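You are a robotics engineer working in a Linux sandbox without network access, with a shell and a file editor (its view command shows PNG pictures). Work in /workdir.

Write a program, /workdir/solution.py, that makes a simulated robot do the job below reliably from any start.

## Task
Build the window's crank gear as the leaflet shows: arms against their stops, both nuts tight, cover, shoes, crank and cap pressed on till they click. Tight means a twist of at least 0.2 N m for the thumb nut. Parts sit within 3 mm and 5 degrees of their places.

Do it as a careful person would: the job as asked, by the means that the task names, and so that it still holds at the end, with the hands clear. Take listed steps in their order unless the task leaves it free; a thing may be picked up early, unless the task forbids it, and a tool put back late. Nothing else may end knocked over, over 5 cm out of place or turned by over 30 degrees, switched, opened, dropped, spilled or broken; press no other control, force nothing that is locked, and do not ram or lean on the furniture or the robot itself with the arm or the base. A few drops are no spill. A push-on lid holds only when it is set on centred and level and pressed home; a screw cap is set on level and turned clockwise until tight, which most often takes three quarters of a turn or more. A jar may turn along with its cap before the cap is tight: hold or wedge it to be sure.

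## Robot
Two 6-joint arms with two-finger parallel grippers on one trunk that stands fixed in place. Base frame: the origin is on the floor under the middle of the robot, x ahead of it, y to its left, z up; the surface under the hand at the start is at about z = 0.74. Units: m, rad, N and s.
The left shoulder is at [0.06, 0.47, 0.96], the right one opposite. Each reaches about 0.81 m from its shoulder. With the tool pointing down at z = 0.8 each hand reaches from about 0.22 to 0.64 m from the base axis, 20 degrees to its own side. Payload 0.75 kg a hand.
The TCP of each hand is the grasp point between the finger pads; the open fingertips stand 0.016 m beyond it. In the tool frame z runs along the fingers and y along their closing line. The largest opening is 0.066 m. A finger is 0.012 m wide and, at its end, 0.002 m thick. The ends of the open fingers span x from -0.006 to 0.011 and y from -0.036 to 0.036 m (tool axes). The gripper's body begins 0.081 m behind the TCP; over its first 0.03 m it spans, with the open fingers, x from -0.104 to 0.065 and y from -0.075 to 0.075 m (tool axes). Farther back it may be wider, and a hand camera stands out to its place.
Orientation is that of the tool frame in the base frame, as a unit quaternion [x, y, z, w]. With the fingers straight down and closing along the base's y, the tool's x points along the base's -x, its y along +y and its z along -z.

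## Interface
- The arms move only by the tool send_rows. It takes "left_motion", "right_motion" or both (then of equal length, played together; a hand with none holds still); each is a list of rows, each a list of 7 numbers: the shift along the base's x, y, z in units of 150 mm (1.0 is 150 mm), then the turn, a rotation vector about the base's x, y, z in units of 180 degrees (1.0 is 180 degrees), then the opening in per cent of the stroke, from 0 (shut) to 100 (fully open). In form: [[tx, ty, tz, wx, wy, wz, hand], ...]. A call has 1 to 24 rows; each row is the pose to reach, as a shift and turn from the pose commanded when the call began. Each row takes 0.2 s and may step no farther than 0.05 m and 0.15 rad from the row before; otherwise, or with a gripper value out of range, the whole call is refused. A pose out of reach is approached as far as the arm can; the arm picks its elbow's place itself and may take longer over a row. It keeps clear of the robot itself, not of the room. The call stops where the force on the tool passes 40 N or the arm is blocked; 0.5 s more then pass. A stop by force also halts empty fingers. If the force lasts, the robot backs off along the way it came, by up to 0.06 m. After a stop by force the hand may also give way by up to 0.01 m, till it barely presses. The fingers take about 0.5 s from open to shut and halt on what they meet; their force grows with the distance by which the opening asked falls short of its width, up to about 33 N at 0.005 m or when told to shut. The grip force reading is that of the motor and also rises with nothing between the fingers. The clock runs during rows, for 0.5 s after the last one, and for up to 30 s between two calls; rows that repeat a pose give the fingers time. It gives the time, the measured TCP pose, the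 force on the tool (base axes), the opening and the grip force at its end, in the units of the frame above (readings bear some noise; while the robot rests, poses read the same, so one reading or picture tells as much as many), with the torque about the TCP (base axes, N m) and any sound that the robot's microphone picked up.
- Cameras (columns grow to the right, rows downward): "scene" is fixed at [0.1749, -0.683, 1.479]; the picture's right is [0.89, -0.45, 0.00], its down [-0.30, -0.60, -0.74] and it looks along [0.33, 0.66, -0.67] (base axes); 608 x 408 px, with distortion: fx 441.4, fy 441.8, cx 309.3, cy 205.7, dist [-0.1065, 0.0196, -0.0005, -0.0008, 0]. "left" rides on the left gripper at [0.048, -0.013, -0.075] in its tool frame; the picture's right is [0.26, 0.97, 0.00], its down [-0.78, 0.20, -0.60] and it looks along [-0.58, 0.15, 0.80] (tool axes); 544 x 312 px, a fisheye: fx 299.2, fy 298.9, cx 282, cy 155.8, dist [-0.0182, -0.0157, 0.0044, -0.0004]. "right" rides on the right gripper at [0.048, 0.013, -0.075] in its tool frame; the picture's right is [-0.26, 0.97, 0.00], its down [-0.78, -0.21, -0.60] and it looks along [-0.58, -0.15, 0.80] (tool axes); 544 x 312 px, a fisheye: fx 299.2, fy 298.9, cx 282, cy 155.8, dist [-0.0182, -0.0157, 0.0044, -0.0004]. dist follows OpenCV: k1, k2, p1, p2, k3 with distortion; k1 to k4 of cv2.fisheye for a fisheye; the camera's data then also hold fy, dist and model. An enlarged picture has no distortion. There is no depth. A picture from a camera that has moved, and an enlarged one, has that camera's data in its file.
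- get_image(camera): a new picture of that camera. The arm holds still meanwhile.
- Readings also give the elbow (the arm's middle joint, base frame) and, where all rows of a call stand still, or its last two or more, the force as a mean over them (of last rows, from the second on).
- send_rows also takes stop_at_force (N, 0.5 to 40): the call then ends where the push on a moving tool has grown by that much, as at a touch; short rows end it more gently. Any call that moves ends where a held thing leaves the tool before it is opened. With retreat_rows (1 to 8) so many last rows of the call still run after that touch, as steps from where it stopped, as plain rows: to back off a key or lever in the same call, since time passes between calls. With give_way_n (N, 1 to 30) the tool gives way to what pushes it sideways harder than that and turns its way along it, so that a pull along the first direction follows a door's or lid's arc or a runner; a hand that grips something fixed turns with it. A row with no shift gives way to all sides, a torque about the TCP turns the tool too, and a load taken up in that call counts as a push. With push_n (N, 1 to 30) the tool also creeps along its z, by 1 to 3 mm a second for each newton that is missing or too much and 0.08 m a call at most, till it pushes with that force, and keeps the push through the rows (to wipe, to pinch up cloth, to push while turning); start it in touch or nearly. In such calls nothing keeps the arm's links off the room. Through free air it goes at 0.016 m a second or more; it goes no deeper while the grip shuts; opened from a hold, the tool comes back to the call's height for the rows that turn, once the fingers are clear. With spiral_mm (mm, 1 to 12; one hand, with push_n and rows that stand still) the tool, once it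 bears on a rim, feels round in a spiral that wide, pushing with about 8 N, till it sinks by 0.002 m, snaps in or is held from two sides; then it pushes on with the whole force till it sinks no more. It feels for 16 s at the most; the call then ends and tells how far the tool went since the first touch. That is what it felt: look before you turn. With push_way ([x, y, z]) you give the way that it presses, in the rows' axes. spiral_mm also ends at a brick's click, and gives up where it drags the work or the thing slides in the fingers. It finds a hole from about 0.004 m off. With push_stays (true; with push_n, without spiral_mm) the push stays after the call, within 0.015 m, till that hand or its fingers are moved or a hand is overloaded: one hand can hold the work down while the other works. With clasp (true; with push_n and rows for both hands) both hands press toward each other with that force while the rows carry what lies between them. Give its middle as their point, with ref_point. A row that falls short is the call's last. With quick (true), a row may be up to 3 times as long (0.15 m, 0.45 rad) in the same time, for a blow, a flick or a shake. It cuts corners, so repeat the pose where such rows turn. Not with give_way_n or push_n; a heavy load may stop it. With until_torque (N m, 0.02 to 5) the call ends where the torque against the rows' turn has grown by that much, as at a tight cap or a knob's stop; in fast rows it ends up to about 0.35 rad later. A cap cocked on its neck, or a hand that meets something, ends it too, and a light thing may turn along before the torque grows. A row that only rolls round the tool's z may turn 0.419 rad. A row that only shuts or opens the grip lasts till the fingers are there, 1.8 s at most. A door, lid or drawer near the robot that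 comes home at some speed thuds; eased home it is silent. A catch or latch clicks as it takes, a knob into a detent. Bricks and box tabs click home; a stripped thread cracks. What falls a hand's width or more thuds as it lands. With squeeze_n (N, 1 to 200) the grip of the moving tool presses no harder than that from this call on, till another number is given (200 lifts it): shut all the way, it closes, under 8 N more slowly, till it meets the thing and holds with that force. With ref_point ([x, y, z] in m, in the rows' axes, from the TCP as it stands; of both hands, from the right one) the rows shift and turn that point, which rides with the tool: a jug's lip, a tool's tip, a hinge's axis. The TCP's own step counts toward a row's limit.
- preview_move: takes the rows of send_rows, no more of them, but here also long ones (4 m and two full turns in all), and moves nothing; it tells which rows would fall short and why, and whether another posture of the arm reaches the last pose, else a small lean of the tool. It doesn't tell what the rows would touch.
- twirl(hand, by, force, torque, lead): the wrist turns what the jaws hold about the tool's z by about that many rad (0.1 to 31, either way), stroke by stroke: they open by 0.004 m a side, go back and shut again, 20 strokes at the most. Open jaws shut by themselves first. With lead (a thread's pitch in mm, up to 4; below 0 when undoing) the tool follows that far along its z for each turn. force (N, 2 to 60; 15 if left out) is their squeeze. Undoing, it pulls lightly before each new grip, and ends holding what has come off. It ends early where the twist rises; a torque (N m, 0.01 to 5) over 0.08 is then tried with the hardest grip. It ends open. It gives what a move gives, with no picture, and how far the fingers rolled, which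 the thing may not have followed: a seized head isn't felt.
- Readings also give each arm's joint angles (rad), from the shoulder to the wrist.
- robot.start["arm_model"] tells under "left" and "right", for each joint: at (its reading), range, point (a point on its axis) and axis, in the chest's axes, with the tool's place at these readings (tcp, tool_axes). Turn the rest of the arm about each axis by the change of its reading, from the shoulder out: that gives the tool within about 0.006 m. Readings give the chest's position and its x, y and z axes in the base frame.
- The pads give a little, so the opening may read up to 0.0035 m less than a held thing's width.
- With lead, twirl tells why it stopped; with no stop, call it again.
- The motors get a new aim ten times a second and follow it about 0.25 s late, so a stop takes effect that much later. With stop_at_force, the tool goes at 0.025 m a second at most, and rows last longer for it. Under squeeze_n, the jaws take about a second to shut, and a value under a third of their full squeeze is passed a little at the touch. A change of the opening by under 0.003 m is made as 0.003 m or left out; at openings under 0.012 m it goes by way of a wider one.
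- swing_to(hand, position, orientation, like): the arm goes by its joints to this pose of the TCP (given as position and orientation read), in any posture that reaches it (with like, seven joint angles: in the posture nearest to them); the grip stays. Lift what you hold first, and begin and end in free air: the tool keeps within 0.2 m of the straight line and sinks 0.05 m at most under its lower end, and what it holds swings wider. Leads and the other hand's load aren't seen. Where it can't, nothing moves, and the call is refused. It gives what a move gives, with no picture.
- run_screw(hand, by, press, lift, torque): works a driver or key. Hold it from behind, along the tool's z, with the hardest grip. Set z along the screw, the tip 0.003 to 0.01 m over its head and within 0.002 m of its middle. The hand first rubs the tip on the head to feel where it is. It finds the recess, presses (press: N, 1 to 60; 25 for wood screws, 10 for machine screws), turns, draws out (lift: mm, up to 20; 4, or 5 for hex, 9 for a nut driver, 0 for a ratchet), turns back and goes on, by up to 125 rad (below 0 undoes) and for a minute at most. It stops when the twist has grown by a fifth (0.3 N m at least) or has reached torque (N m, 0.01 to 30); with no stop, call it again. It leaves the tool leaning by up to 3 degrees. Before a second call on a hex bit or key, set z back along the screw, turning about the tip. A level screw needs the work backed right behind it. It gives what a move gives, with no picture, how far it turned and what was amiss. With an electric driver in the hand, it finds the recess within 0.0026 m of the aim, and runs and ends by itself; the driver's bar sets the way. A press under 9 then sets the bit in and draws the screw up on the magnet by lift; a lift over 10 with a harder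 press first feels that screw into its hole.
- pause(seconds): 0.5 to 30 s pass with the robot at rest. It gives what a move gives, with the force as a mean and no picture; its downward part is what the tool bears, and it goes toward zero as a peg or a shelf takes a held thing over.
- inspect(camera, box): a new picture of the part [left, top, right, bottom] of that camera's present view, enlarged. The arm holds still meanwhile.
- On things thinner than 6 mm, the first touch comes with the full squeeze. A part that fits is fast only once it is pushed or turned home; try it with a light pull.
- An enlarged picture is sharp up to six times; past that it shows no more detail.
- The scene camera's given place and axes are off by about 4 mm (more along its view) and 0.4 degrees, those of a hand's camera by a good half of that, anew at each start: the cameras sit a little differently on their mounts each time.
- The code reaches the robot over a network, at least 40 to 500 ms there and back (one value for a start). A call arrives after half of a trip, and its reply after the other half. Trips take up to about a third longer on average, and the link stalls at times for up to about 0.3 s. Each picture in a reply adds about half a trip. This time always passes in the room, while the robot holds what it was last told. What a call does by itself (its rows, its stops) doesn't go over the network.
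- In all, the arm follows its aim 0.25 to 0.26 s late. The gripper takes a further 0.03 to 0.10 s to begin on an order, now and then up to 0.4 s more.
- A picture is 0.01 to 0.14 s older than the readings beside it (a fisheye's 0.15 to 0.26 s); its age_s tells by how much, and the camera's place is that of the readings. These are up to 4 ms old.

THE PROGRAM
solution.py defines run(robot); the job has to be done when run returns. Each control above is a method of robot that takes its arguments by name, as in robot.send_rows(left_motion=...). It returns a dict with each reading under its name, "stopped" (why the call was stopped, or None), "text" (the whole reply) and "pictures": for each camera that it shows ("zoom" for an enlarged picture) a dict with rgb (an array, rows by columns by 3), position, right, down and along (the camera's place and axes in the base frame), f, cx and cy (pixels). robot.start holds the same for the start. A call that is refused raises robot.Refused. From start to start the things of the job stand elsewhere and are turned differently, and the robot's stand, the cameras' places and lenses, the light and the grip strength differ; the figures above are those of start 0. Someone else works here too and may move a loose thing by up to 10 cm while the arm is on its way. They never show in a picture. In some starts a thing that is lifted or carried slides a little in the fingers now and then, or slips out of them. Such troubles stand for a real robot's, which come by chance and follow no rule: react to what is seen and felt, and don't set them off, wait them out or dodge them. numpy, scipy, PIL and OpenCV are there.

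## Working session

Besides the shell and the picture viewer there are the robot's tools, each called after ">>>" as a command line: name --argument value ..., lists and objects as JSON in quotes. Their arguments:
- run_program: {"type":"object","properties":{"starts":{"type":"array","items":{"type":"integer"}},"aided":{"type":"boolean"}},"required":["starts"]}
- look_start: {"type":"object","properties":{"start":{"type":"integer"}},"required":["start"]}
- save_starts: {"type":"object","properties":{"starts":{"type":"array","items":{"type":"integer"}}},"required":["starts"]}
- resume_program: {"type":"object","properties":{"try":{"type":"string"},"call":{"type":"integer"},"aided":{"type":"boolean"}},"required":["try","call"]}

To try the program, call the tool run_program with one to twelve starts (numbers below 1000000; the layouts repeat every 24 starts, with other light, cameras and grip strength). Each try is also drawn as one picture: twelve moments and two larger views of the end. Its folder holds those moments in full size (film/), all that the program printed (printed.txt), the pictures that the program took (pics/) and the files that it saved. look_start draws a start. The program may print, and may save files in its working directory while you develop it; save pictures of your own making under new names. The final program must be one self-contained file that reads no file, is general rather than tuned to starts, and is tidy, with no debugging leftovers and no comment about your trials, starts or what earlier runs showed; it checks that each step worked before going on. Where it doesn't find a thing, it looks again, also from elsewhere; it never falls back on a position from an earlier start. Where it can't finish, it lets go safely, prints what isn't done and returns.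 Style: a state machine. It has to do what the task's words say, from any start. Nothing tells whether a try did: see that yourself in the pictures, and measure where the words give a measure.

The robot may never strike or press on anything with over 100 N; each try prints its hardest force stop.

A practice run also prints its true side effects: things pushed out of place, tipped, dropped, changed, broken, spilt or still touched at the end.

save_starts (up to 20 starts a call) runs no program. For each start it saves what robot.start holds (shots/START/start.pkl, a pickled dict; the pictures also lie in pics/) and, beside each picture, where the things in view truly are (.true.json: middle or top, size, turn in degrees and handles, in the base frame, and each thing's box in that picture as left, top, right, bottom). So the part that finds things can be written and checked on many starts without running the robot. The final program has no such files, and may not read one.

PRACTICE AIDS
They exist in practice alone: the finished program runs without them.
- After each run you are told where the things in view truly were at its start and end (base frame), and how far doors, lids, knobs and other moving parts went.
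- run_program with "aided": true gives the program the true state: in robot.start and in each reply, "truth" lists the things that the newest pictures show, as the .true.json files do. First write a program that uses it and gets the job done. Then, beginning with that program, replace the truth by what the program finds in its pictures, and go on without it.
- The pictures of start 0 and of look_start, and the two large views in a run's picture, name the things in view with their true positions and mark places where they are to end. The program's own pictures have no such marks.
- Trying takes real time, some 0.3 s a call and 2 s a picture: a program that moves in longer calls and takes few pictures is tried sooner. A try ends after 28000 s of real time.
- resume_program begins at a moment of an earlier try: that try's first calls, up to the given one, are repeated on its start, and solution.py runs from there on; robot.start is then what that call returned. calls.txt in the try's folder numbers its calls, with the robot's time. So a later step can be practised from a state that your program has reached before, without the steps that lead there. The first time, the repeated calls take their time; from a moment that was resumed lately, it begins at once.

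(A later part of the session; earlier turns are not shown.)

```bash
cd /workdir && cat src/h_plan.py src/i_cell.py
```

```text
# ---------------------------------------------------------------- choosing grasps

LEANS = np.radians([-25, -10, 0, 10, 17, 24, 30, 35, 40, 45, 50])
NEVER = 1e3
DETOUR = 4.5


class Grasp:
    """The tool's pose on a part, the part's width between the fingers, and a price for using it.

    Only a firm grasp is good for fitting the part."""

    def __init__(self, kind, pose, width, play, price, firm=True):
        self.kind, self.pose, self.width, self.price, self.firm = kind, pose, width, price, firm
        self.opening, self.release = min(STROKE, width + 2 * play), min(STROKE, width + 2 * min(play, 0.004))
        self.leeway = np.array([4 if kind in (LEVER, PLATE, COVER) and play else 1.5, 2.2,
                                1.4 if kind in (LEVER, RING, BEARING) else 2]) * MM
        self.dip = 12 * MM * (kind is COVER and play > 0)
        self.points = np.vstack([hand_points(width), hand_points(self.opening)[:FINGER_POINTS]])

    def fits(self):
        return self.kind.shape.distance(carry(self.pose, hand_points(self.opening))).min() > -0.2 * MM


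def grasps_at(kind, x, y, floor, width, headings=(0,), play=6, price=0.0, tip=TOE):
    """Grasps (mm, degrees) that close level through an upright line, with the fingertips just above a floor."""
    found = []
    for heading, lean in itertools.product(np.radians(headings), LEANS):
        axes = attitude(heading, lean)
        below = (tip @ axes.T)[2] - (hand_points(0)[:FINGER_POINTS] @ axes.T)[:, 2].min()
        pose = frame(np.array([x, y, floor]) * MM + below * UP - axes @ tip, axes)
        found.append(Grasp(kind, pose, width * MM, play * MM, price))
    return found


def tipping_grasps(kind, point, width, closing=(0, 1, 0), count=24):
    """Grasps (mm) from all round a closing line through a point, by which a part can be tipped over or upright."""
    found = []
    for angle in np.arange(count) * WHOLE / count:
        along = rot(angle * np.array(closing)) @ np.roll(closing, 1)
        axes = np.c_[np.cross(closing, along), closing, along]
        found.append(Grasp(kind, frame(np.array(point) * MM - axes @ (TOE - 3 * MM * UP), axes), width * MM, 5 * MM, 2, False))
    return found


def fitting(grasps):
    return [grasp for grasp in grasps if grasp.fits]


@functools.cache
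def grasps_of(kind):
    def rounded(floor, middle, width, play=6):
        return grasps_at(kind, 0, 0, floor, width, play=play) + tipping_grasps(kind, (0, 0, middle), width)

    both, phases = (0, 180), np.arange(0, 45, 7.5)
    return fitting({
        BEARING: lambda: rounded(5, 7, 16),
        BUSHING: lambda: rounded(6, 11, 15),
        RING: lambda: rounded(0.8, 6, 25.9),
        NUT: lambda: rounded(3.5, 9, 24.9),
        COLLAR: lambda: rounded(4.5, 9.5, 23.7, 4.5),
        SHOE: lambda: rounded(3, 7, 18),
        CAP: lambda: rounded(1.5, 6, 22.2),
        LEVER: lambda: [g for x in (36, 55, 75) for g in grasps_at(kind, x, 0, 4.4, 8, both, 4, (x - 36) / 20)]
        + [g for s in (1, -1) for g in grasps_at(kind, -1.9, -2.3 * s, 2, 46.4, np.add(both, 140.6 * s), 4, 6)],
        SPINDLE: lambda: grasps_at(kind, 0, 0, 36, 9.9, phases)
        + tipping_grasps(kind, (0, 0, 34), 9.9, rot_z(np.pi / 8)[:, 1]),
        PLATE: lambda: grasps_at(kind, 21, -18.4, 7, 6.2, both) + grasps_at(kind, 21, -18.4, 7, 37, (90, -90), 4, 1),
        COVER: lambda: [g for x in (-20, 0, 20) for g in grasps_at(kind, x, -11.4, 13, 59, both, price=abs(x) / 20)],
        CRANK: lambda: grasps_at(kind, 0, 0, 2.5, 24, np.add.outer(both, np.arange(-30, 31, 15)).ravel())
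        + [g for s in (1, -1) for g in tipping_grasps(kind, (KNOB, 0, 23), 17, (s, 0, 0), 48)
           + tipping_grasps(kind, (30, 0, 4), 7.2, (0, 0, s))],
    }[kind]())


@functools.cache
def presses_of(kind):
    """Poses of the fingertips on top of a part, for pressing it home."""
    around, edge = np.arange(0, 360, 15), np.array([9, 0, 16]) * MM
    x, y, floor, width, headings = {SHOE: (0, 0, 14, 0, [0]), CAP: (0, 0, 13.5, 0, [0]), CRANK: (0, 0, 15.2, 13, around),
                                    COVER: (3, -11.4, 25, 0, around)}[kind]
    return fitting(grasps_at(kind, x, y, floor, width, headings, 0, tip=edge))


@functools.cache
def nudges_of(kind):
    """Grasps by which a fitted part can be turned where it is."""
    if kind in (LEVER, CRANK):
        x, floor, width = (ARM_PIN, 6, 5.6) if kind is LEVER else (KNOB, 17, 17)
        return fitting(grasps_at(kind, x, 0, floor, width, np.arange(0, 360, 15), 5))
    return [grasp for grasp in grasps_of(kind) if grasp.firm]


class Terrain:
    """How high things stand on the table, grown sideways by several margins.

    The boards are the leaning leaflets of this station and of its neighbours."""

    MARGINS = ((1.5, NEVER), (3, 4), (6, 1), (10, 0.3))
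    STAND = Shape(Prism(box(-278, -233, 7, 53), 0, 30))
    SLOPE = np.array([(x, y - 3, 1.75 * y) for y in range(0, 130, 2) for x in range(-214, 215, 2)]) * MM

    def __init__(self, jig, board, parts):
        self.jig = jig.pose
        heights = self.relief([carry(jig.pose, self.STAND.cloud), *(carry(p.pose, p.kind.shape.cloud) for p in (jig, *parts))])
        self.floor = np.maximum(cv2.morphologyEx(heights, cv2.MORPH_CLOSE, np.ones((3, 3))), TABLE)
        boards = [board, *(jig.pose @ frame([x, 0.14, 0]) for x in (-0.603, 0.577))]
        heights = np.maximum(heights, self.relief([carry(pose, self.SLOPE) for pose in boards]))
        self.heights = [cv2.dilate(heights, cv2.getStructuringElement(cv2.MORPH_ELLIPSE, (int(2 * margin) | 1,) * 2))
                        for margin, _ in self.MARGINS]
        self.wide = cv2.dilate(self.heights[-1], np.ones((21, 21)))

    def relief(self, clouds):
        points, heights = np.vstack(clouds), np.zeros(((BENCH[1] - BENCH[0]) / MM).astype(int) + 1, np.float32)
        np.maximum.at(heights, self.cells(points), (points[:, 2] + 0.5 * MM).astype(np.float32))
        return heights

    @staticmethod
    def cells(points):
        spots = ((np.clip(points[..., :2], *BENCH) - BENCH[0]) / MM).astype(int)
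        return spots[..., 0], spots[..., 1]

    def walls(self, points):
        """How high the things of the stations on either side may stand at these points."""
        x, y, _ = np.moveaxis(carry(inverse(self.jig), points), -1, 0)
        return TABLE + np.clip(3 * (np.abs(x) - 0.31), 0, np.where(y > -0.125, 0.12, 0.065)) * (y < 0.115)

    def ground(self, points):
        """The heights at which these points can be carried."""
        return np.clip(np.maximum(self.wide[self.cells(points)], self.walls(points)) + 0.016, TABLE + 0.022, TABLE + 0.14)

    def crowding(self, points):
        """A price for how near the points come to things."""
        cells, z = self.cells(points), points[..., 2]
        price = NEVER * ((z.min(-1) < TABLE - 0.5 * MM) | near_body(points))
        for heights, (_, toll) in zip(self.heights, self.MARGINS):
            price = np.maximum(price, toll * (z < heights[cells]).any(-1))
        return price + np.maximum(self.walls(points) - z, 0).max(-1) / 0.015

    def clearance(self, points):
        return (points[:, 2] - self.floor[self.cells(points)]).min()

    def levels(self, region):
        """The heights within a region on which something could have come to lie, each with the box round it."""
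        (i0, i1), (j0, j1) = self.cells(region)
        floor = self.floor[i0:i1, j0:j1]
        steps = np.ceil((floor - TABLE - 1e-3) / 0.009)
        for step in np.unique(steps[steps > 0]):
            cells = np.argwhere(steps == step)
            if len(cells) > 150:
                yield np.median(floor[steps == step]), BENCH[0] + (np.array([cells.min(0), cells.max(0)]) + [i0, j0]) * MM

    def settled(self, part, eye):
        """The part as it would come to rest on what is under it, keeping its place as seen from the eye."""
        slopes = np.array(list(itertools.product(np.arange(-0.4, 0.41, 0.025), repeat=2)))
        pose, shape = part.pose, part.kind.shape
        for _ in range(2):
            points, centre = carry(pose, shape.sample), carry(pose, shape.cloud.mean(0))
            lifts = (self.floor[self.cells(points)] - points[:, 2] - slopes @ (points - centre)[:, :2].T).max(1)
            best = np.argmin(lifts + 0.003 * norm(slopes))
            shift = (eye - centre) * lifts[best] / (eye[2] - centre[2])
            pose = frame(centre + shift, rot([slopes[best, 1], -slopes[best, 0], 0])) @ frame(-centre) @ pose
        return Part(part.kind, pose, part.merit)


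def strain(q):
    """A price for postures in which the arm moves unevenly or nears a joint's end."""
    price = (np.maximum(1.05 - q[..., 2], 0) / 0.27) ** 2 + (q[..., 3] / 1.3) ** 2 + (q[..., 5] / 2.3) ** 4
    for excess, scale in ((0.75 - q[..., 2], 0.12), (q[..., 2] - 2.2, 0.3), (0.55 - q[..., 4], 0.2)):
        price += (np.maximum(excess, 0) / scale) ** 2
    return np.where(usable(q), price, NEVER)


def lean_of(tools):
    return np.arctan2(-tools[..., 2, 0], -tools[..., 2, 2])


def tool_prices(arms, tools, grasp, terrain, headroom):
    """For each arm, the price of having the tool at each of these poses and of coming down to it."""
    prices = np.full((len(arms), len(tools)), NEVER)
    down = np.flatnonzero((tools[:, 2, 2] < -0.55) & (np.abs(tools[:, 2, 1]) < 0.45))
    if len(down):
        T, lean = tools[down], lean_of(tools[down])
        above = T + headroom * np.outer([0, 0, 1, 0], [0, 0, 0, 1])
        prices[:, down] = [np.maximum(strain(arm.joints(T)), 0.6 * strain(arm.joints(above))) for arm in arms]
        prices[:, down] += 0.5 * (((lean - 0.15) / 0.6) ** 2 + (lean < -0.05)) + (np.maximum(lean - 0.6, 0) / 0.17) ** 2
        prices[:, down] += 4 * np.abs(T[:, 2, 1])
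    reached = np.flatnonzero(prices.min(0) < NEVER / 2)
    if len(reached):
        T = tools[reached]
        prices[:, reached] += terrain.crowding(grasp.points @ np.swapaxes(T[:, :3, :3], 1, 2) + T[:, None, :3, 3])
    return prices


class Holds:
    """For each arm and grasp, the price of holding a part at a pose, and the best turn of the part for it."""

    def __init__(self, arms, grasps, pose, terrain, headroom=0.04):
        self.arms, self.grasps, posed = arms, grasps, pose @ grasps[0].kind.turns
        prices = np.stack([tool_prices(arms, posed @ g.pose, g, terrain, headroom) + g.price / 2 for g in grasps], 1)
        self.prices, self.poses = prices.min(2), posed[prices.argmin(2)]

    def to(self, goal, tolls=0):
        """The cheapest carry from this pose to that of other holds."""
        prices = self.prices + goal.prices + tolls
        best = np.unravel_index(prices.argmin(), prices.shape)
        return Move(self.arms[best[0]], self.grasps[best[1]], self.poses[best], goal.poses[best], prices[best])


class Move:
    """One carry: which arm takes the part by which grasp, and the part's pose before and after."""

    def __init__(self, arm, grasp, start, goal, price):
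        self.arm, self.grasp, self.start, self.goal, self.price = arm, grasp, start, goal, price


def free_spots(kind, rest, terrain, most):
    """Poses on the mat in front of the jig where a part could be set down for a while."""
    spots = []
    for x, y, yaw in np.random.default_rng(0).uniform([-0.22, -0.235, 0], [0.22, -0.065, kind.period_at(rest)], (1500, 3)):
        lying = frame(axes=rot_z(yaw)) @ rest
        pose = terrain.jig @ frame([x, y, 0] - carry(lying, kind.shape.middle) * [1, 1, 0]) @ lying
        points = carry(pose, kind.shape.sample)
        across, along, _ = carry(inverse(terrain.jig), points).T
        if along.min() > -0.255 and np.abs(across).max() < 0.27 and not terrain.heights[-1][terrain.cells(points)].any():
            spots.append(pose)
            if len(spots) == most:
                break
    return spots


def route(part, start, goal, terrain, tolls, direct=True):
    """The first of the carries that take a part from its holds to those of its seat, and the price of them all.

    The first carry ends on the mat where the part has to be turned, tipped or handed to the other arm."""
    kind = part.kind
    move = start.to(goal, tolls)
    if direct and move.price < DETOUR + 1.5:
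        return move, move.price, True
    rests = kind.rests[:1] if part.rest is kind.rests[0] else kind.rests[kind is SPINDLE:]
    stops = [Holds(start.arms, start.grasps, pose, terrain)
             for rest in rests for pose in free_spots(kind, rest, terrain, 60 if kind.period_at(rest) else 30)]
    nodes = [start, *stops, goal]
    prices = np.array([node.prices.ravel() for node in nodes])
    hops = np.array([(prices + row).min(1) for row in prices + np.ravel(tolls)]) + DETOUR * (4 if kind is SPINDLE else 1)
    hops[0, -1] += NEVER * (not direct)
    totals, onward = dijkstra(hops.T, indices=len(nodes) - 1, return_predecessors=True)
    return start.to(nodes[onward[0]], tolls), totals[0] - DETOUR, nodes[onward[0]] is goal


# ---------------------------------------------------------------- the leaflet

class Seat:
    """A part's place in the jig (mm, degrees) and how it gets there.

    The part engages at each of its gates above its place, and the fingers can bring it down to drop above it.
    Its guide is the seat of the loose part that it goes onto, with the point on that part at which they first meet.
    It is fast when it needs no more pressing or screwing, and done when it has also been seen in its place."""

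    def __init__(self, kind, place, z, gates, drop=0, yaw=0, guide=None):
        self.kind, self.pose = kind, frame(np.array([*place, z]) * MM, rot_z(np.radians(yaw)))
        self.gates, self.drop, self.guide = np.array(gates) * MM, drop * MM, guide
        self.part, self.fast, self.done = None, kind not in (NUT, *SNAPS), False


def mirrored(place):
    return -place[0], place[1]


def leaflet():
    """The seats in the order of the leaflet."""
    pivots, posts, pins = ((p, mirrored(p)) for p in (PIVOT, POST, (PIVOT[0] + ARM_PIN, STOPPED)))
    levers = [Seat(LEVER, pivots[0], 24, [15.5], yaw=0.3), Seat(LEVER, pivots[1], 24, [15.5], yaw=179.7)]
    spindle = Seat(SPINDLE, BORE, 14, [10], yaw=71.5)
    top = (spindle, (0, 0, 72))
    crank = Seat(CRANK, BORE, 74, [12], yaw=29.5, guide=top)
    return [Seat(BEARING, BORE, 12, [10], 5), *(Seat(BUSHING, p, 22, [23.5]) for p in pivots),
            *levers,
            *(Seat(RING, p, 32, [7.5], 1) for p in pivots), spindle,
            Seat(PLATE, (0, 0), 41.2, [44.8, 16.8], guide=top),
            *(Seat(NUT, p, 46, [12]) for p in posts), Seat(COLLAR, BORE, 41, [45, 5], 2, guide=top),
            Seat(COVER, (0, 0), 46, [18], guide=top),
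            *(Seat(SHOE, p, 28, [9.3], guide=(lever, (ARM_PIN, 0, 13))) for p, lever in zip(pins, levers)),
            crank,
            Seat(CAP, BORE, 89.2, [5.8], guide=(crank, (0, 0, 21)))]


# ---------------------------------------------------------------- the work cell

class Cell:
    """The arms, the jig, the leaflet's board, the parts as last seen, and the phantoms: parts that were not there after all."""

    def __init__(self, robot):
        self.robot, self.jig, self.board, self.parts, self.phantoms = robot, None, None, [], []
        self.arms = [Arm(robot, side) for side in ("left", "right")]
        self.busy, self.trained = None, set()

    def rest(self):
        if self.busy:
            self.busy.park()
        self.busy = None

    def engage(self, arm):
        """Makes room for this arm, and lets it learn its errors at its first turn."""
        if self.busy is not arm:
            self.rest()
            self.busy = arm
        if arm not in self.trained:
            self.train(arm)

    def bodies(self, *without):
        return [part.body for part in self.parts if part not in without]

    def others(self, *without):
        return [self.jig.body, *self.bodies(*without)]

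    def terrain(self, *without):
        return Terrain(self.jig, self.board, [part for part in self.parts if part not in without])

    def viewpoint(self, arm, place, distance, lean=0.2, swing=0.0, roll=0.0):
        """Joint readings at which the hand's camera has a place well in view from about this far, or None."""
        heading, ground = np.arctan2(*(place - arm.shoulder[:3, 3])[1::-1]) + swing, self.terrain().ground
        for farther, more in itertools.product((0, 0.04, 0.08), sorted(np.arange(-0.6, 0.4, 0.05), key=abs)):
            axes = attitude(heading, lean + more) @ rot_z(roll)
            eye = frame(axes=axes) @ arm.eye()
            q = arm.joints(frame(place - (distance + farther) * unit(eye[:3, 2] + 0.15 * eye[:3, 1]) - eye[:3, 3], axes))
            points = arm.extent(q)
            if usable(q) and 0.7 < q[2] < 2.45 and not near_body(points - 0.01) and (points[:, 2] > ground(points)).all():
                return q
        return None

    def view_of(self, place, distance, swing=0.0):
        """A picture of a place by a hand's camera, that of the busy arm if it gets there; or None."""
        for arm in sorted(self.arms, key=lambda a: (a is not self.busy, -a.outward * place[1])):
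            if (q := self.viewpoint(arm, place, distance, swing=swing)) is not None:
                self.engage(arm)
                arm.travel(q, STROKE)
                return arm.picture()
        return None

    def train(self, arm):
        """Shows the arm its own fingers, and the jig from several sides."""
        found = 0
        for aside, distance, lean, swing, roll, opening in [(0.02, 0.29, 0.1, 0, 0, 0.066), (0.04, 0.25, 0.3, 0.35, 0, 0.045),
                                                            (0, 0.26, 0.3, -0.4, 0.6, 0.03), (0.03, 0.25, 0.1, 0.1, -0.9, 0.066)]:
            q = self.viewpoint(arm, self.jig.pose[:3, 3] + [0, aside * arm.outward, 0.03], distance, lean, swing, roll)
            if q is not None:
                arm.travel(q, opening)
                view = arm.picture()
                view.blockers = []
                arm.sight(view, finger_edges(arm.width))
                view.blockers = [(finger_shape(arm.width), inverse(arm.eye()))]
                found += arm.sight(view, *self.jig.body, self.bodies()) is not None
        if found < 2:
            raise Setback(f"the {arm.side} hand's camera does not find the jig")
        self.trained.add(arm)

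    def overview(self):
        """Enlarged pictures of the whole bench from the scene camera."""
        whole = View(self.robot.start["pictures"]["scene"])
        x, y = (np.linspace(a + 0.02, b - 0.02, 40) for a, b in BENCH.T)
        pixels = whole.project(np.stack([*np.meshgrid(x, y), np.full((40, 40), TABLE)], -1).reshape(-1, 3))
        pixels = pixels[whole.shows(pixels)]
        size = whole.size / np.clip(1 / (0.55 * MM * whole.scale_at(np.r_[BENCH.mean(0), TABLE])), 2, 6)
        views = []
        for tile in np.unique(((pixels - pixels.min(0)) / (0.9 * size)).astype(int), axis=0):
            low = np.clip(pixels.min(0) + (0.9 * tile - 0.05) * size, 0, whole.size - size)
            reply = self.robot.inspect(camera="scene", box=[int(c) for c in (*low, *(low + size))])
            views.append(View(reply["pictures"]["zoom"]))
        return Plan(views, BENCH)

    def find_jig(self, plan):
        found = recognise(plan, JIG, JIG.rests)
        if not found or found[0].merit < 0.5:
            raise Setback("the jig is not to be seen")
        pose = found[0].pose
        self.jig = Part(JIG, frame([*pose[:2, 3], TABLE], rot_z(yaw_of(pose))))

    def find_board(self):
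        """Finds the leaflet's board behind the jig, so as to keep clear of it."""
        view, guess = View(self.robot.get_image(camera="scene")["pictures"]["scene"]), self.jig.pose @ frame([-0.04, 0.14, 0])
        self.board = locate([view], BOARD, guess, spreads(0.02, 0.055, 0.001, 0.003, 0.003, 0.05), pivot=guess[:3, 3]).pose
        note("board", view, [], at=(inverse(self.jig.pose) @ self.board)[:2, 3])  # dev

    def missing(self, kinds=KINDS):
        return [kind for kind in kinds if sum(part.kind is kind for part in self.parts) < kind.count]

    def may_lie(self, part):
        """Whether a loose part could be there: at this station, and not where something else is."""
        x, y, _ = carry(inverse(self.jig.pose), part.middle)
        return abs(x) < 0.37 and y < 0.24 and not any(map(part.overlaps, [self.jig, *self.parts]))

    def admit(self, found, least):
        """Adds the best of these finds to the parts that are known. Gives those that are too faint for it."""
        for part in found:
            part.merit -= 0.08 * sum(p.kind is part.kind and part.overlaps(p) for p in self.phantoms)
        for part in sorted(found, key=lambda p: -p.merit):
            if part.merit > least and self.missing([part.kind]) and self.may_lie(part):
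                self.parts.append(part)
        return [part for part in found if self.missing([part.kind]) and self.may_lie(part)]

    def find_parts(self, plan):
        """Finds missing parts in the scene camera's plan, large ones first. Gives the places of faint or tipped ones."""
        def lay(part):
            return [part] if self.may_lie(part) else []

        for kinds, ways, least in ((KINDS[:5], 1, 0.55), (KINDS[5:], 1, 0.55), (KINDS, None, np.inf)):
            for part in (self.jig, *self.parts):
                plan.erase(part)
            faint = self.admit([part for kind in self.missing(kinds) for part in
                                recognise(plan, kind, kind.rests[:None if kind is CRANK else ways], lay)], least)
        return [part.middle for part in sorted(faint, key=lambda p: (p.rest is not p.kind.rests[0], -p.merit))[:4]]

    def scan(self, view, place, least):
        """Finds missing parts in a hand camera's picture of a place: on the table, or on what stands there."""
        def lay(part):
            clearance = terrain.clearance(part.points)
            ways = [part] * int(clearance < 0.003)
            if clearance < -0.002:
                ways.append(terrain.settled(part, view.pose[:3, 3]))
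            return filter(self.may_lie, ways)

        terrain, region = self.terrain(), np.clip(place[:2] + [[-0.16], [0.16]], *BENCH)
        for level, area in [(TABLE, region), *terrain.levels(region)]:
            plan = Plan([view], area + [[-0.03], [0.03]], level)
            for part in (self.jig, *self.parts) if level == TABLE else ():
                plan.erase(part)
            found = [part for kind in self.missing() for part in recognise(plan, kind, kind.rests, lay, self.others())]
            note("scan", view, [(p.kind, p.pose) for p in sorted(found, key=lambda p: -p.merit)[:3]], level=float(level - TABLE), found=[(p.kind.name, round(float(p.merit), 2)) for p in sorted(found, key=lambda p: -p.merit)[:3]])  # dev
            self.admit(found, least)
            if not self.missing():
                break

    def spot(self, part):
        """Has a close look at a loose part, for where it lies and which way round."""
        view = self.view_of(part.middle, 0.2 + 0.6 * part.kind.shape.radius)
        if view:
            fits = [locate([view], part.kind.shape, pose, part.doubt(0.005, 0.06), self.others(part)) for pose in part.lookalikes]
            fit = fits[np.argmax([f.evidence * trust for f, trust in zip(fits, (1.1, 1))])]
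            misfit = colour_misfit([view], Part(part.kind, fit.pose))
            note("spot", view, [(part.kind, fit.pose)], score=fit.score, twist=fit.twist, misfit=misfit, ev=[round(float(f.evidence)) for f in fits], flip=fit is not fits[0])  # dev
            if fit.score < 0.5 or misfit > 4:
                self.phantoms.append(part)
                raise Setback(f"the {part.kind.name} is not where it was")
            part.pose = fit.pose
```

```bash
cd /workdir && cat src/j_handling.py
```

```text
# ---------------------------------------------------------------- taking and placing

class Search:
    """Where a hole may be, along and across the tool's heading, after the tries that missed it."""

    def __init__(self):
        ticks = np.arange(-5, 5.1, 0.25) * MM
        self.spots = np.stack(np.meshgrid(ticks, ticks), -1).reshape(-1, 2)
        self.chances = (1 + norm(self.spots / [0.7 * MM, 0.4 * MM]) ** 2 / 4) ** -3

    def miss(self, track):
        track = np.vstack([np.linspace(a, b, 6) for a, b in zip(track, track[1:] + track[-1:])])
        self.chances *= 1 - 0.8 * np.exp(-(norm(self.spots[:, None] - track).min(1) / (0.55 * MM)) ** 4)

    def best(self):
        return self.spots[cv2.GaussianBlur(self.chances.reshape(41, 41), (0, 0), 3, sigmaY=2).argmax()]


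class Handler(Cell):
    """Takes parts up and puts them down, by the eye in the hand.

    The part in the hand has a pose in the camera's frame: as it was grasped, and as it was last seen."""

    def __init__(self, robot):
        super().__init__(robot)
        self.part, self.grasp, self.grasped, self.seen, self.clarity = None, None, None, None, 0

    @property
    def held(self):
        """The held part's pose in the tool's frame."""
        return self.busy.eye() @ self.seen

    def carried(self, q=None):
        return self.busy.tool(q) @ self.held

    def tool_for(self, pose):
        return pose @ inverse(self.held)

    def reach(self, part, move):
        """Brings the fingers to a part that lies where it was last seen. Gives the pose in which they find it."""
        def look():
            views.append(arm.picture())
            fit = locate(views, kind.shape, move.start, part.doubt(0.002, 0.02), self.others(part))
            note("take", views[-1], [(kind, fit.pose)], score=fit.score, twist=fit.twist, swell=fit.swell)  # dev
            if fit.score < 0.45:
                raise Setback(f"the {kind.name} is not under the hand")
            return fit.pose

        arm, grasp, kind, views = move.arm, move.grasp, part.kind, []
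        self.engage(arm)
        tool, ground = move.start @ grasp.pose, self.terrain(part).ground
        clear = max(0, part.points[:, 2].max() - carry(tool, grasp.points)[:, 2].min()) + 0.008
        for back in np.arange(0.035, 0.15, 0.01):
            before = raised(tool, clear + 0.005) @ frame([0, 0, -back])
            points = carry(before, grasp.points)
            if (points[:, 2] > ground(points) - 0.01).all():
                break
        arm.travel(arm.joints(before), grasp.opening)
        arm.travel(arm.joints(raised(look() @ grasp.pose, clear)), ground=lambda points: ground(points) - 0.01)
        pose = look()
        for leeway in (1, 1, 1.2, 1.5, 2):
            miss = arm.land(raised(pose @ grasp.pose, grasp.dip))
            if grasp.dip and abs(miss[:3] @ tool[:3, 1]) < 2 * MM:
                arm.glide(pose @ grasp.pose, stride=0.004)
            pose = look()
            miss = gap(arm.tool(), pose @ grasp.pose)[:3] @ rot_z(heading_of(tool))
            note("landed", miss=miss)  # dev
            if (np.abs(miss) < leeway * grasp.leeway).all():
                return pose
        raise Setback(f"the fingers do not get to the {kind.name}")

    def grab(self, part, move):
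        """Closes the fingers on a part."""
        arm, grasp = move.arm, move.grasp
        pose = self.reach(part, move)
        arm.grip(0)
        note("closed", width=arm.width, want=grasp.width)  # dev
        if not -4.5 * MM < arm.width - grasp.width < 1.5 * MM or arm.width < 1 * MM:
            raise Setback(f"the fingers missed the {part.kind.name}")
        tool = arm.tool()
        part.pose = frame(tool[:3, 1] * (inverse(grasp.pose) - inverse(tool) @ pose)[1, 3]) @ pose
        self.part, self.grasp, self.clarity = part, grasp, 0.7
        self.seen = self.grasped = inverse(tool @ arm.eye()) @ part.pose
        arm.load, arm.girth, arm.clicks = carry(self.held, part.kind.shape.sample), max(1 * MM, arm.width - 3 * MM), 0

    def take(self, part, move):
        self.grab(part, move)
        move.arm.glide(raised(move.arm.tool(), 0.02), stride=0.01)
        self.study(move.arm.picture())

    def study(self, view):
        """Finds how the part sits in the fingers: as it was grasped, or else as it has slid or pivoted since."""
        kind, tool = self.part.kind, self.busy.tool(view.q)
        guess, toe, axes = view.pose @ self.grasped, carry(tool, TOE), np.kron(np.eye(2), tool[:3, :3])
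        tight = spreads(*[0.0005] * 3, 0.012, 0.012, 0.015 if kind.period_at(guess) else 1e-4)
        loose = axes @ spreads(0.003, 0.0005, 0.003, 0.03, 0.08, 0.03) @ axes.T
        fit = locate([view], kind.shape, guess, tight, pivot=toe)
        tilts = [0] if fit.score > self.clarity - 0.1 else np.arange(-0.6, 0.7, 0.2)
        slid = max((locate([view], kind.shape, about(toe, tilt * tool[:3, 1]) @ guess, loose, pivot=toe) for tilt in tilts),
                   key=lambda f: f.score)
        note("study", view, [(kind, (slid if slid.score > fit.score + 0.08 else fit).pose)], score=fit.score, twist=fit.twist, lscore=slid.score, SLID=gap(slid.pose, guess) if slid.score > fit.score + 0.08 else None, width=self.busy.width)  # dev
        if slid.score > fit.score + 0.08:
            fit, self.grasped = slid, inverse(view.pose) @ slid.pose
        if fit.score < 0.35:
            raise Setback(f"the {kind.name} does not sit in the fingers as it should")
        self.seen, self.part.pose, self.clarity = inverse(view.pose) @ fit.pose, fit.pose, fit.score
        self.busy.load = carry(self.held, kind.shape.sample)

    def bearings(self, view=None):
        """Takes a picture at the jig, for the arm's errors and for the part in the hand."""
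        arm = self.busy
        view = view or arm.picture()
        if self.part:
            self.part.pose = view.pose @ self.seen
        fit = arm.sight(view, *self.jig.body, self.bodies())
        note("sight", view, [(JIG, self.jig.pose)], **(dict(score=fit.score, twist=fit.twist, count=fit.count) if fit else {}))  # dev
        if self.part:
            self.study(view)
        return view

    def entry(self, seat, views, before):
        """How far the way into a seat lies to its side, where the part goes onto a loose one."""
        under, point = seat.guide[0], np.array(seat.guide[1]) * MM
        guide, lever = under.part, under.kind is LEVER
        doubt = level_doubt(3e-4, 3e-4, *((0.003, 0.015) if lever else (0.02, 0.03)))
        foot = guide.pose[:3, 3] - UP * (0.05 if guide.kind is CRANK else 0)
        fit = locate(views, guide.kind.shape, guide.pose, doubt, self.others(guide), foot)
        aside = carry(fit.pose, point) - (self.jig.pose @ (seat if lever else under).pose)[:3, 3]
        note("guide", views[-1], [(guide.kind, fit.pose)], score=fit.score, twist=fit.twist, count=fit.count, aside=aside)  # dev
        return aside * [1, 1, 0] if fit.score > 0.4 else before

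    def descend(self, goal, depth):
        """Lowers the held part along the upright through a pose until it is held up. Gives its height over the pose."""
        arm, before = self.busy, np.inf
        for _ in range(30):
            planned, height = (self.carried(q)[2, 3] - goal[2, 3] for q in (arm.plan, arm.q))
            note("down", planned=planned, off=np.r_[(self.carried()[:3, 3] - goal[:3, 3]) @ rot_z(heading_of(arm.tool())), gap(self.carried(), goal)[3:]], force=arm.force)  # dev
            if height - planned > (3.5 * MM if before - height < 1.2 * MM else 7 * MM) or planned < depth + 0.3 * MM:
                return height
            before = height
            arm.glide(self.tool_for(raised(goal, max(planned - 3.5 * MM, depth))), stride=0.003)
        raise Setback(f"the {self.part.kind.name} cannot be lowered")

    def peck(self, goal, gate, search):
        """Sets the part on the rim just short of the likeliest spot and slides it across. True if it sinks in."""
        arm, turn = self.busy, rot_z(heading_of(self.tool_for(goal)))
        spot, track = search.best(), []
        arm.land(self.tool_for(frame(turn @ [spot[0] - 0.5 * MM, spot[1], gate + 1 * MM]) @ goal), 0.008)
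        for ahead, below in np.array([(-0.5, 2.5), (0, 4.5), (1.5, 5), (3, 5), (4.5, 5)]) * MM:
            track.append((self.carried()[:3, 3] - goal[:3, 3]) @ turn)
            arm.glide(self.tool_for(frame(turn @ [spot[0] + ahead, spot[1], gate - below]) @ goal), stride=0.002)
            place = (self.carried()[:3, 3] - goal[:3, 3]) @ turn
            note("peck", spot=spot, was=track[-1] - [0, 0, gate], now=place - [0, 0, gate], force=arm.force)  # dev
            if place[2] < gate - 2.2 * MM:
                return True
            if place[0] > spot[0] + 1.5 * MM:
                break
        search.miss([p[:2] for p in (*track, place)])
        return False

    def thread(self, seat, goal, gate, depth, views):
        """Brings the held part through one gate and on to a depth, feeling for the hole wherever it is held up."""
        arm, kind, search, aside = self.busy, seat.kind, Search(), np.zeros(3)
        for twist in 2 * (0, 0, 0.1, -0.1, 0):
            aim, guided = goal @ frame(axes=rot_z(twist * (kind is SPINDLE))), seat.guide and gate == seat.gates[0]
            if guided:
                arm.glide(self.tool_for(frame(aside + UP * (gate + 0.013)) @ aim), stride=0.01)
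            views.append(self.bearings())
            aside = self.entry(seat, views, aside) if guided else np.zeros(3)
            if self.peck(frame(aside) @ aim, gate, search):
                if not guided or kind is SHOE:
                    aim = frame([*self.carried()[:2, 3], aim[2, 3]], aim[:3, :3])
                height = self.descend(aim, depth)
                if height < max(depth + 4 * MM, seat.drop + 2.5 * MM) or not seat.fast:
                    return height
                if height < gate - 4 * MM:
                    search, gate = Search(), height
            views = []
        raise Setback(f"the {kind.name} does not go in")

    def insert(self, seat, goal):
        """Carries the held part to its seat and brings it down there. Gives the height at which it comes to rest."""
        arm = self.busy
        arm.travel(arm.joints(self.tool_for(raised(goal, seat.gates[0] + 0.026))), ground=self.terrain(self.part).ground)
        views = [self.bearings()]
        if not seat.guide:
            arm.glide(self.tool_for(raised(goal, seat.gates[0] + 0.013)), stride=0.015)
        for gate, depth in zip(seat.gates, [*(seat.gates[1:] + 0.011), seat.drop - 6 * MM]):
            height = self.thread(seat, goal, gate, depth, views)
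        return height

    def drop_load(self):
        """Notes that the hand no longer holds the part."""
        self.part.pose = self.carried()
        self.part, self.busy.load, self.busy.girth = None, np.empty((0, 3)), -np.inf

    def withdraw(self, part, opening):
        """Stops pushing, sets the fingers and lifts them clear of a part."""
        arm = self.busy
        arm.ease()
        clear = part.points[:, 2].max() - arm.lowest(arm.q) + 0.008
        arm.glide(raised(arm.tool(), max(clear, 0.008)), opening=opening, stride=0.01)

    def let_go(self):
        part = self.part
        self.drop_load()
        self.withdraw(part, self.grasp.release)

    def set_down(self, goal):
        """Carries the held part to a free place and sets it down there."""
        arm, part = self.busy, self.part
        arm.travel(arm.joints(self.tool_for(raised(goal, 0.018))), ground=self.terrain(part).ground)
        self.study(arm.picture())
        arm.land(self.tool_for(raised(goal, 2 * MM)), 0.008)
        self.descend(goal, -4 * MM)
        self.let_go()
        part.pose = frame([*part.pose[:2, 3], goal[2, 3]], goal[:3, :3])

    def put_back(self, tool):
        """Lowers the held part under a pose of the tool until it is held up, and lets it go whatever happens."""
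        arm = self.busy
        with contextlib.suppress(Setback):
            arm.travel(arm.joints(raised(tool, 0.02)), ground=self.terrain(self.part).ground)
        with contextlib.suppress(Setback):
            self.descend(self.carried(arm.plan), TABLE - 0.006 - arm.lowest(arm.plan))
        self.let_go()


# ---------------------------------------------------------------- making fast

PITCH, THREAD = 1.25 * MM, 7.5 * MM      # a thumb nut starts so high over its seat
SNUG, TIGHT = 0.15, 0.3                  # N m beyond the arm's own friction


class Fitter(Handler):
    """Checks, presses, screws and aligns the parts that are on the jig."""

    def examine(self, part, doubt, pivot, near=False):
        """Where a part on the jig is within a doubt, seen from where the hand is or else from a new viewpoint; or None."""
        for swing in (None, 0, 0.6, -0.6)[not near:]:
            view = self.busy.picture() if swing is None else self.view_of(part.middle, 0.2, swing)
            if view:
                fit = locate([self.bearings(view)], *part.body, doubt, self.others(part), pivot)
                misfit = colour_misfit([view], Part(part.kind, fit.pose))
                note("check", view, [(part.kind, fit.pose)], score=fit.score, twist=fit.twist, misfit=misfit)  # dev
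                if fit.score > 0.45 and not 4 < misfit < np.inf:
                    return fit.pose
        return None

    def swing_of(self, seat, pose):
        """The pivot of a toothed arm, its shoe or the crank, and the turn about it that is missing at this pose."""
        here = inverse(self.jig.pose) @ pose
        if seat.kind is CRANK:
            return (self.jig.pose @ seat.pose)[:3, 3], wrap(yaw_of(seat.pose) - yaw_of(here))
        lever = seat if seat.kind is LEVER else seat.guide[0]
        end = carry(here, [ARM_PIN * MM * (seat is lever), 0, 0])
        return (self.jig.pose @ lever.pose)[:3, 3], np.sign(end[0]) * (STOPPED - end[1] / MM) / ARM_PIN

    def swing(self, seat):
        """Turns the crank in the hand the way it should point, or a toothed arm till it bears on its stop."""
        arm = self.busy
        arm.ease()
        pivot, turn = self.swing_of(seat, self.carried())
        if seat.kind is not CRANK:
            turn -= np.sign(seat.pose[0, 3]) * np.radians(1.3)
        arm.glide(about(pivot, turn * UP) @ arm.tool(), stride=0.001)
        note("swing", turn=float(turn), left=float(self.swing_of(seat, self.carried())[1]))  # dev

    def press_home(self, part, move):
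        """Presses on a part with the fingertips. True if it clicks."""
        arm = move.arm
        pose = self.reach(part, move)
        arm.clicks = 0
        arm.press(pose @ move.grasp.pose, (5, 10, 15, 19, 23, 27, 31, 35))
        arm.glide(raised(arm.tool(), 0.02), stride=0.01)
        return arm.clicks > 0

    def strokes(self, nut, counts):
        """The move and the falling headings with which a nut is best turned, in strokes of about so many tenths of a rad."""
        terrain, headings, found = self.terrain(nut), -np.arange(-np.pi, np.pi, 0.1), []
        poses = np.array([frame(nut.pose[:3, 3], rot_z(heading)) for heading in headings])
        for grasp in nudges_of(NUT):
            for arm, prices in zip(self.arms, tool_prices(self.arms, poses @ grasp.pose, grasp, terrain, 0.01)):
                for count in counts:
                    runs = np.lib.stride_tricks.sliding_window_view(prices, count)
                    totals = runs.mean(1) + 0.3 * runs.max(1) + (80 + 70 * lean_of(grasp.pose) ** 2) / count
                    first = totals.argmin()
                    move = Move(arm, grasp, poses[first], None, totals[first] + (arm is not self.busy))
                    found.append((move, headings[first:first + count]))
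        move, headings = min(found, key=lambda entry: entry[0].price)
        note("range", side=move.arm.side, lo=float(headings[-1]), hi=float(headings[0]), lean=float(np.degrees(lean_of(move.grasp.pose))), price=float(move.price))  # dev
        if move.price > NEVER / 4:
            raise Setback("the fingers have no room to turn the thumb nut")
        return move, headings

    def turn(self, nut, grasp, first, last, opening):
        """Sets the fingers and takes them round a nut from one heading to another.

        Gives the twist that the arm then feels, or None where the stroke was cut short."""
        arm, place = self.busy, nut.pose[:3, 3]
        headings = np.linspace(first, last, 2 + int(abs(first - last) / 0.05))
        went = arm.follow([arm.joints(frame(place, rot_z(heading)) @ grasp.pose) for heading in headings], opening)
        twist = arm.torque[2] + np.cross(arm.tool()[:3, 3] - place, arm.force)[2]
        note("turn", to=float(last), off=gap(arm.tool(), arm.tool(arm.plan))[[0, 1, 2, 5]], twist=float(twist), tq=float(arm.torque[2]), f=arm.force, width=arm.width)  # dev
        if opening == 0 and abs(arm.width - grasp.width) > 4.5 * MM:
            raise Setback("the fingers lost the thumb nut")
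        if opening > 0 and not went:
            raise Setback("the open fingers do not get round the thumb nut")
        return twist if went else None

    def turn_back(self, nut, grasp, last, first):
        """Opens the fingers and takes them back round a nut for a new stroke."""
        self.turn(nut, grasp, last, first, grasp.release)
        start = frame(nut.pose[:3, 3], rot_z(first)) @ grasp.pose
        if norm(gap(self.busy.tool(), start)[:3]) > 2.5 * MM:
            self.busy.land(start, 0.004)

    def gauge(self, nut, goal):
        """How high a nut stands over its seat, as a new picture shows it."""
        view = self.bearings()
        fit = locate([view], *nut.body, level_doubt(3e-4, 0.002, 0.005, 1e-4), self.others(nut))
        note("height", view, [(nut.kind, fit.pose)], score=fit.score, twist=fit.twist, height=fit.pose[2, 3] - goal[2, 3])  # dev
        if fit.score < 0.4:
            raise Setback("the thumb nut is not between the fingers")
        nut.pose = raised(goal, fit.pose[2, 3] - goal[2, 3])
        return fit.pose[2, 3] - goal[2, 3]

    def run_down(self, nut, goal):
        """Turns a nut down its thread in long strokes until it nearly bears."""
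        move, headings = self.strokes(nut, (28, 24, 20, 16, 12, 8))
        self.reach(nut, move)
        height = self.gauge(nut, goal)
        for _ in range(12):
            before = height
            for _ in range(3):
                span = min(headings[0] - headings[-1], WHOLE * (height - 0.4 * MM) / PITCH)
                if span > 0.3:
                    self.turn(nut, move.grasp, headings[0], headings[0] - span, 0)
                    height -= PITCH * span / WHOLE
                    nut.pose = raised(goal, height)
                    self.turn_back(nut, move.grasp, headings[0] - span, headings[0])
            expected, height = before - height, self.gauge(nut, goal)
            if height < 0.7 * MM:
                return self.withdraw(nut, move.grasp.release)
            if before - height < 0.3 * expected - 0.2 * MM:
                break
        raise Setback("the thumb nut does not go down its thread")

    def tighten(self, nut, goal):
        """Turns a nut in short steps until it is tight, or is snug and the fingers slide round it again and again."""
        move, headings = self.strokes(nut, (13,))
        marks, grasp = headings[::3], move.grasp
        self.reach(nut, move)
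        self.gauge(nut, goal)
        friction = [self.turn(nut, grasp, a, b, grasp.release) for a, b in zip(marks, marks[1:])]
        last, peaks_felt = marks[-1], []
        for _ in range(12):
            self.turn_back(nut, grasp, last, marks[0])
            twists = [0]
            for first, last, idle in zip(marks, marks[1:], friction):
                twist = self.turn(nut, grasp, first, last, 0)
                twists.append(0 if twist is None else twist - idle)
                if twist is None or twists[-1] > TIGHT or twists[-2] > SNUG:
                    break
            note("tighten", twists=[round(float(t), 2) for t in twists[1:]])  # dev
            peaks_felt.append(max(twists))
            if peaks_felt[-1] > TIGHT or sum(peak > SNUG for peak in peaks_felt) == 4:
                self.busy.ease()
                self.busy.grip(grasp.release)
                if self.gauge(nut, goal) > 0.7 * MM:
                    break
                return self.withdraw(nut, grasp.release)
        raise Setback("the thumb nut does not get tight")
```

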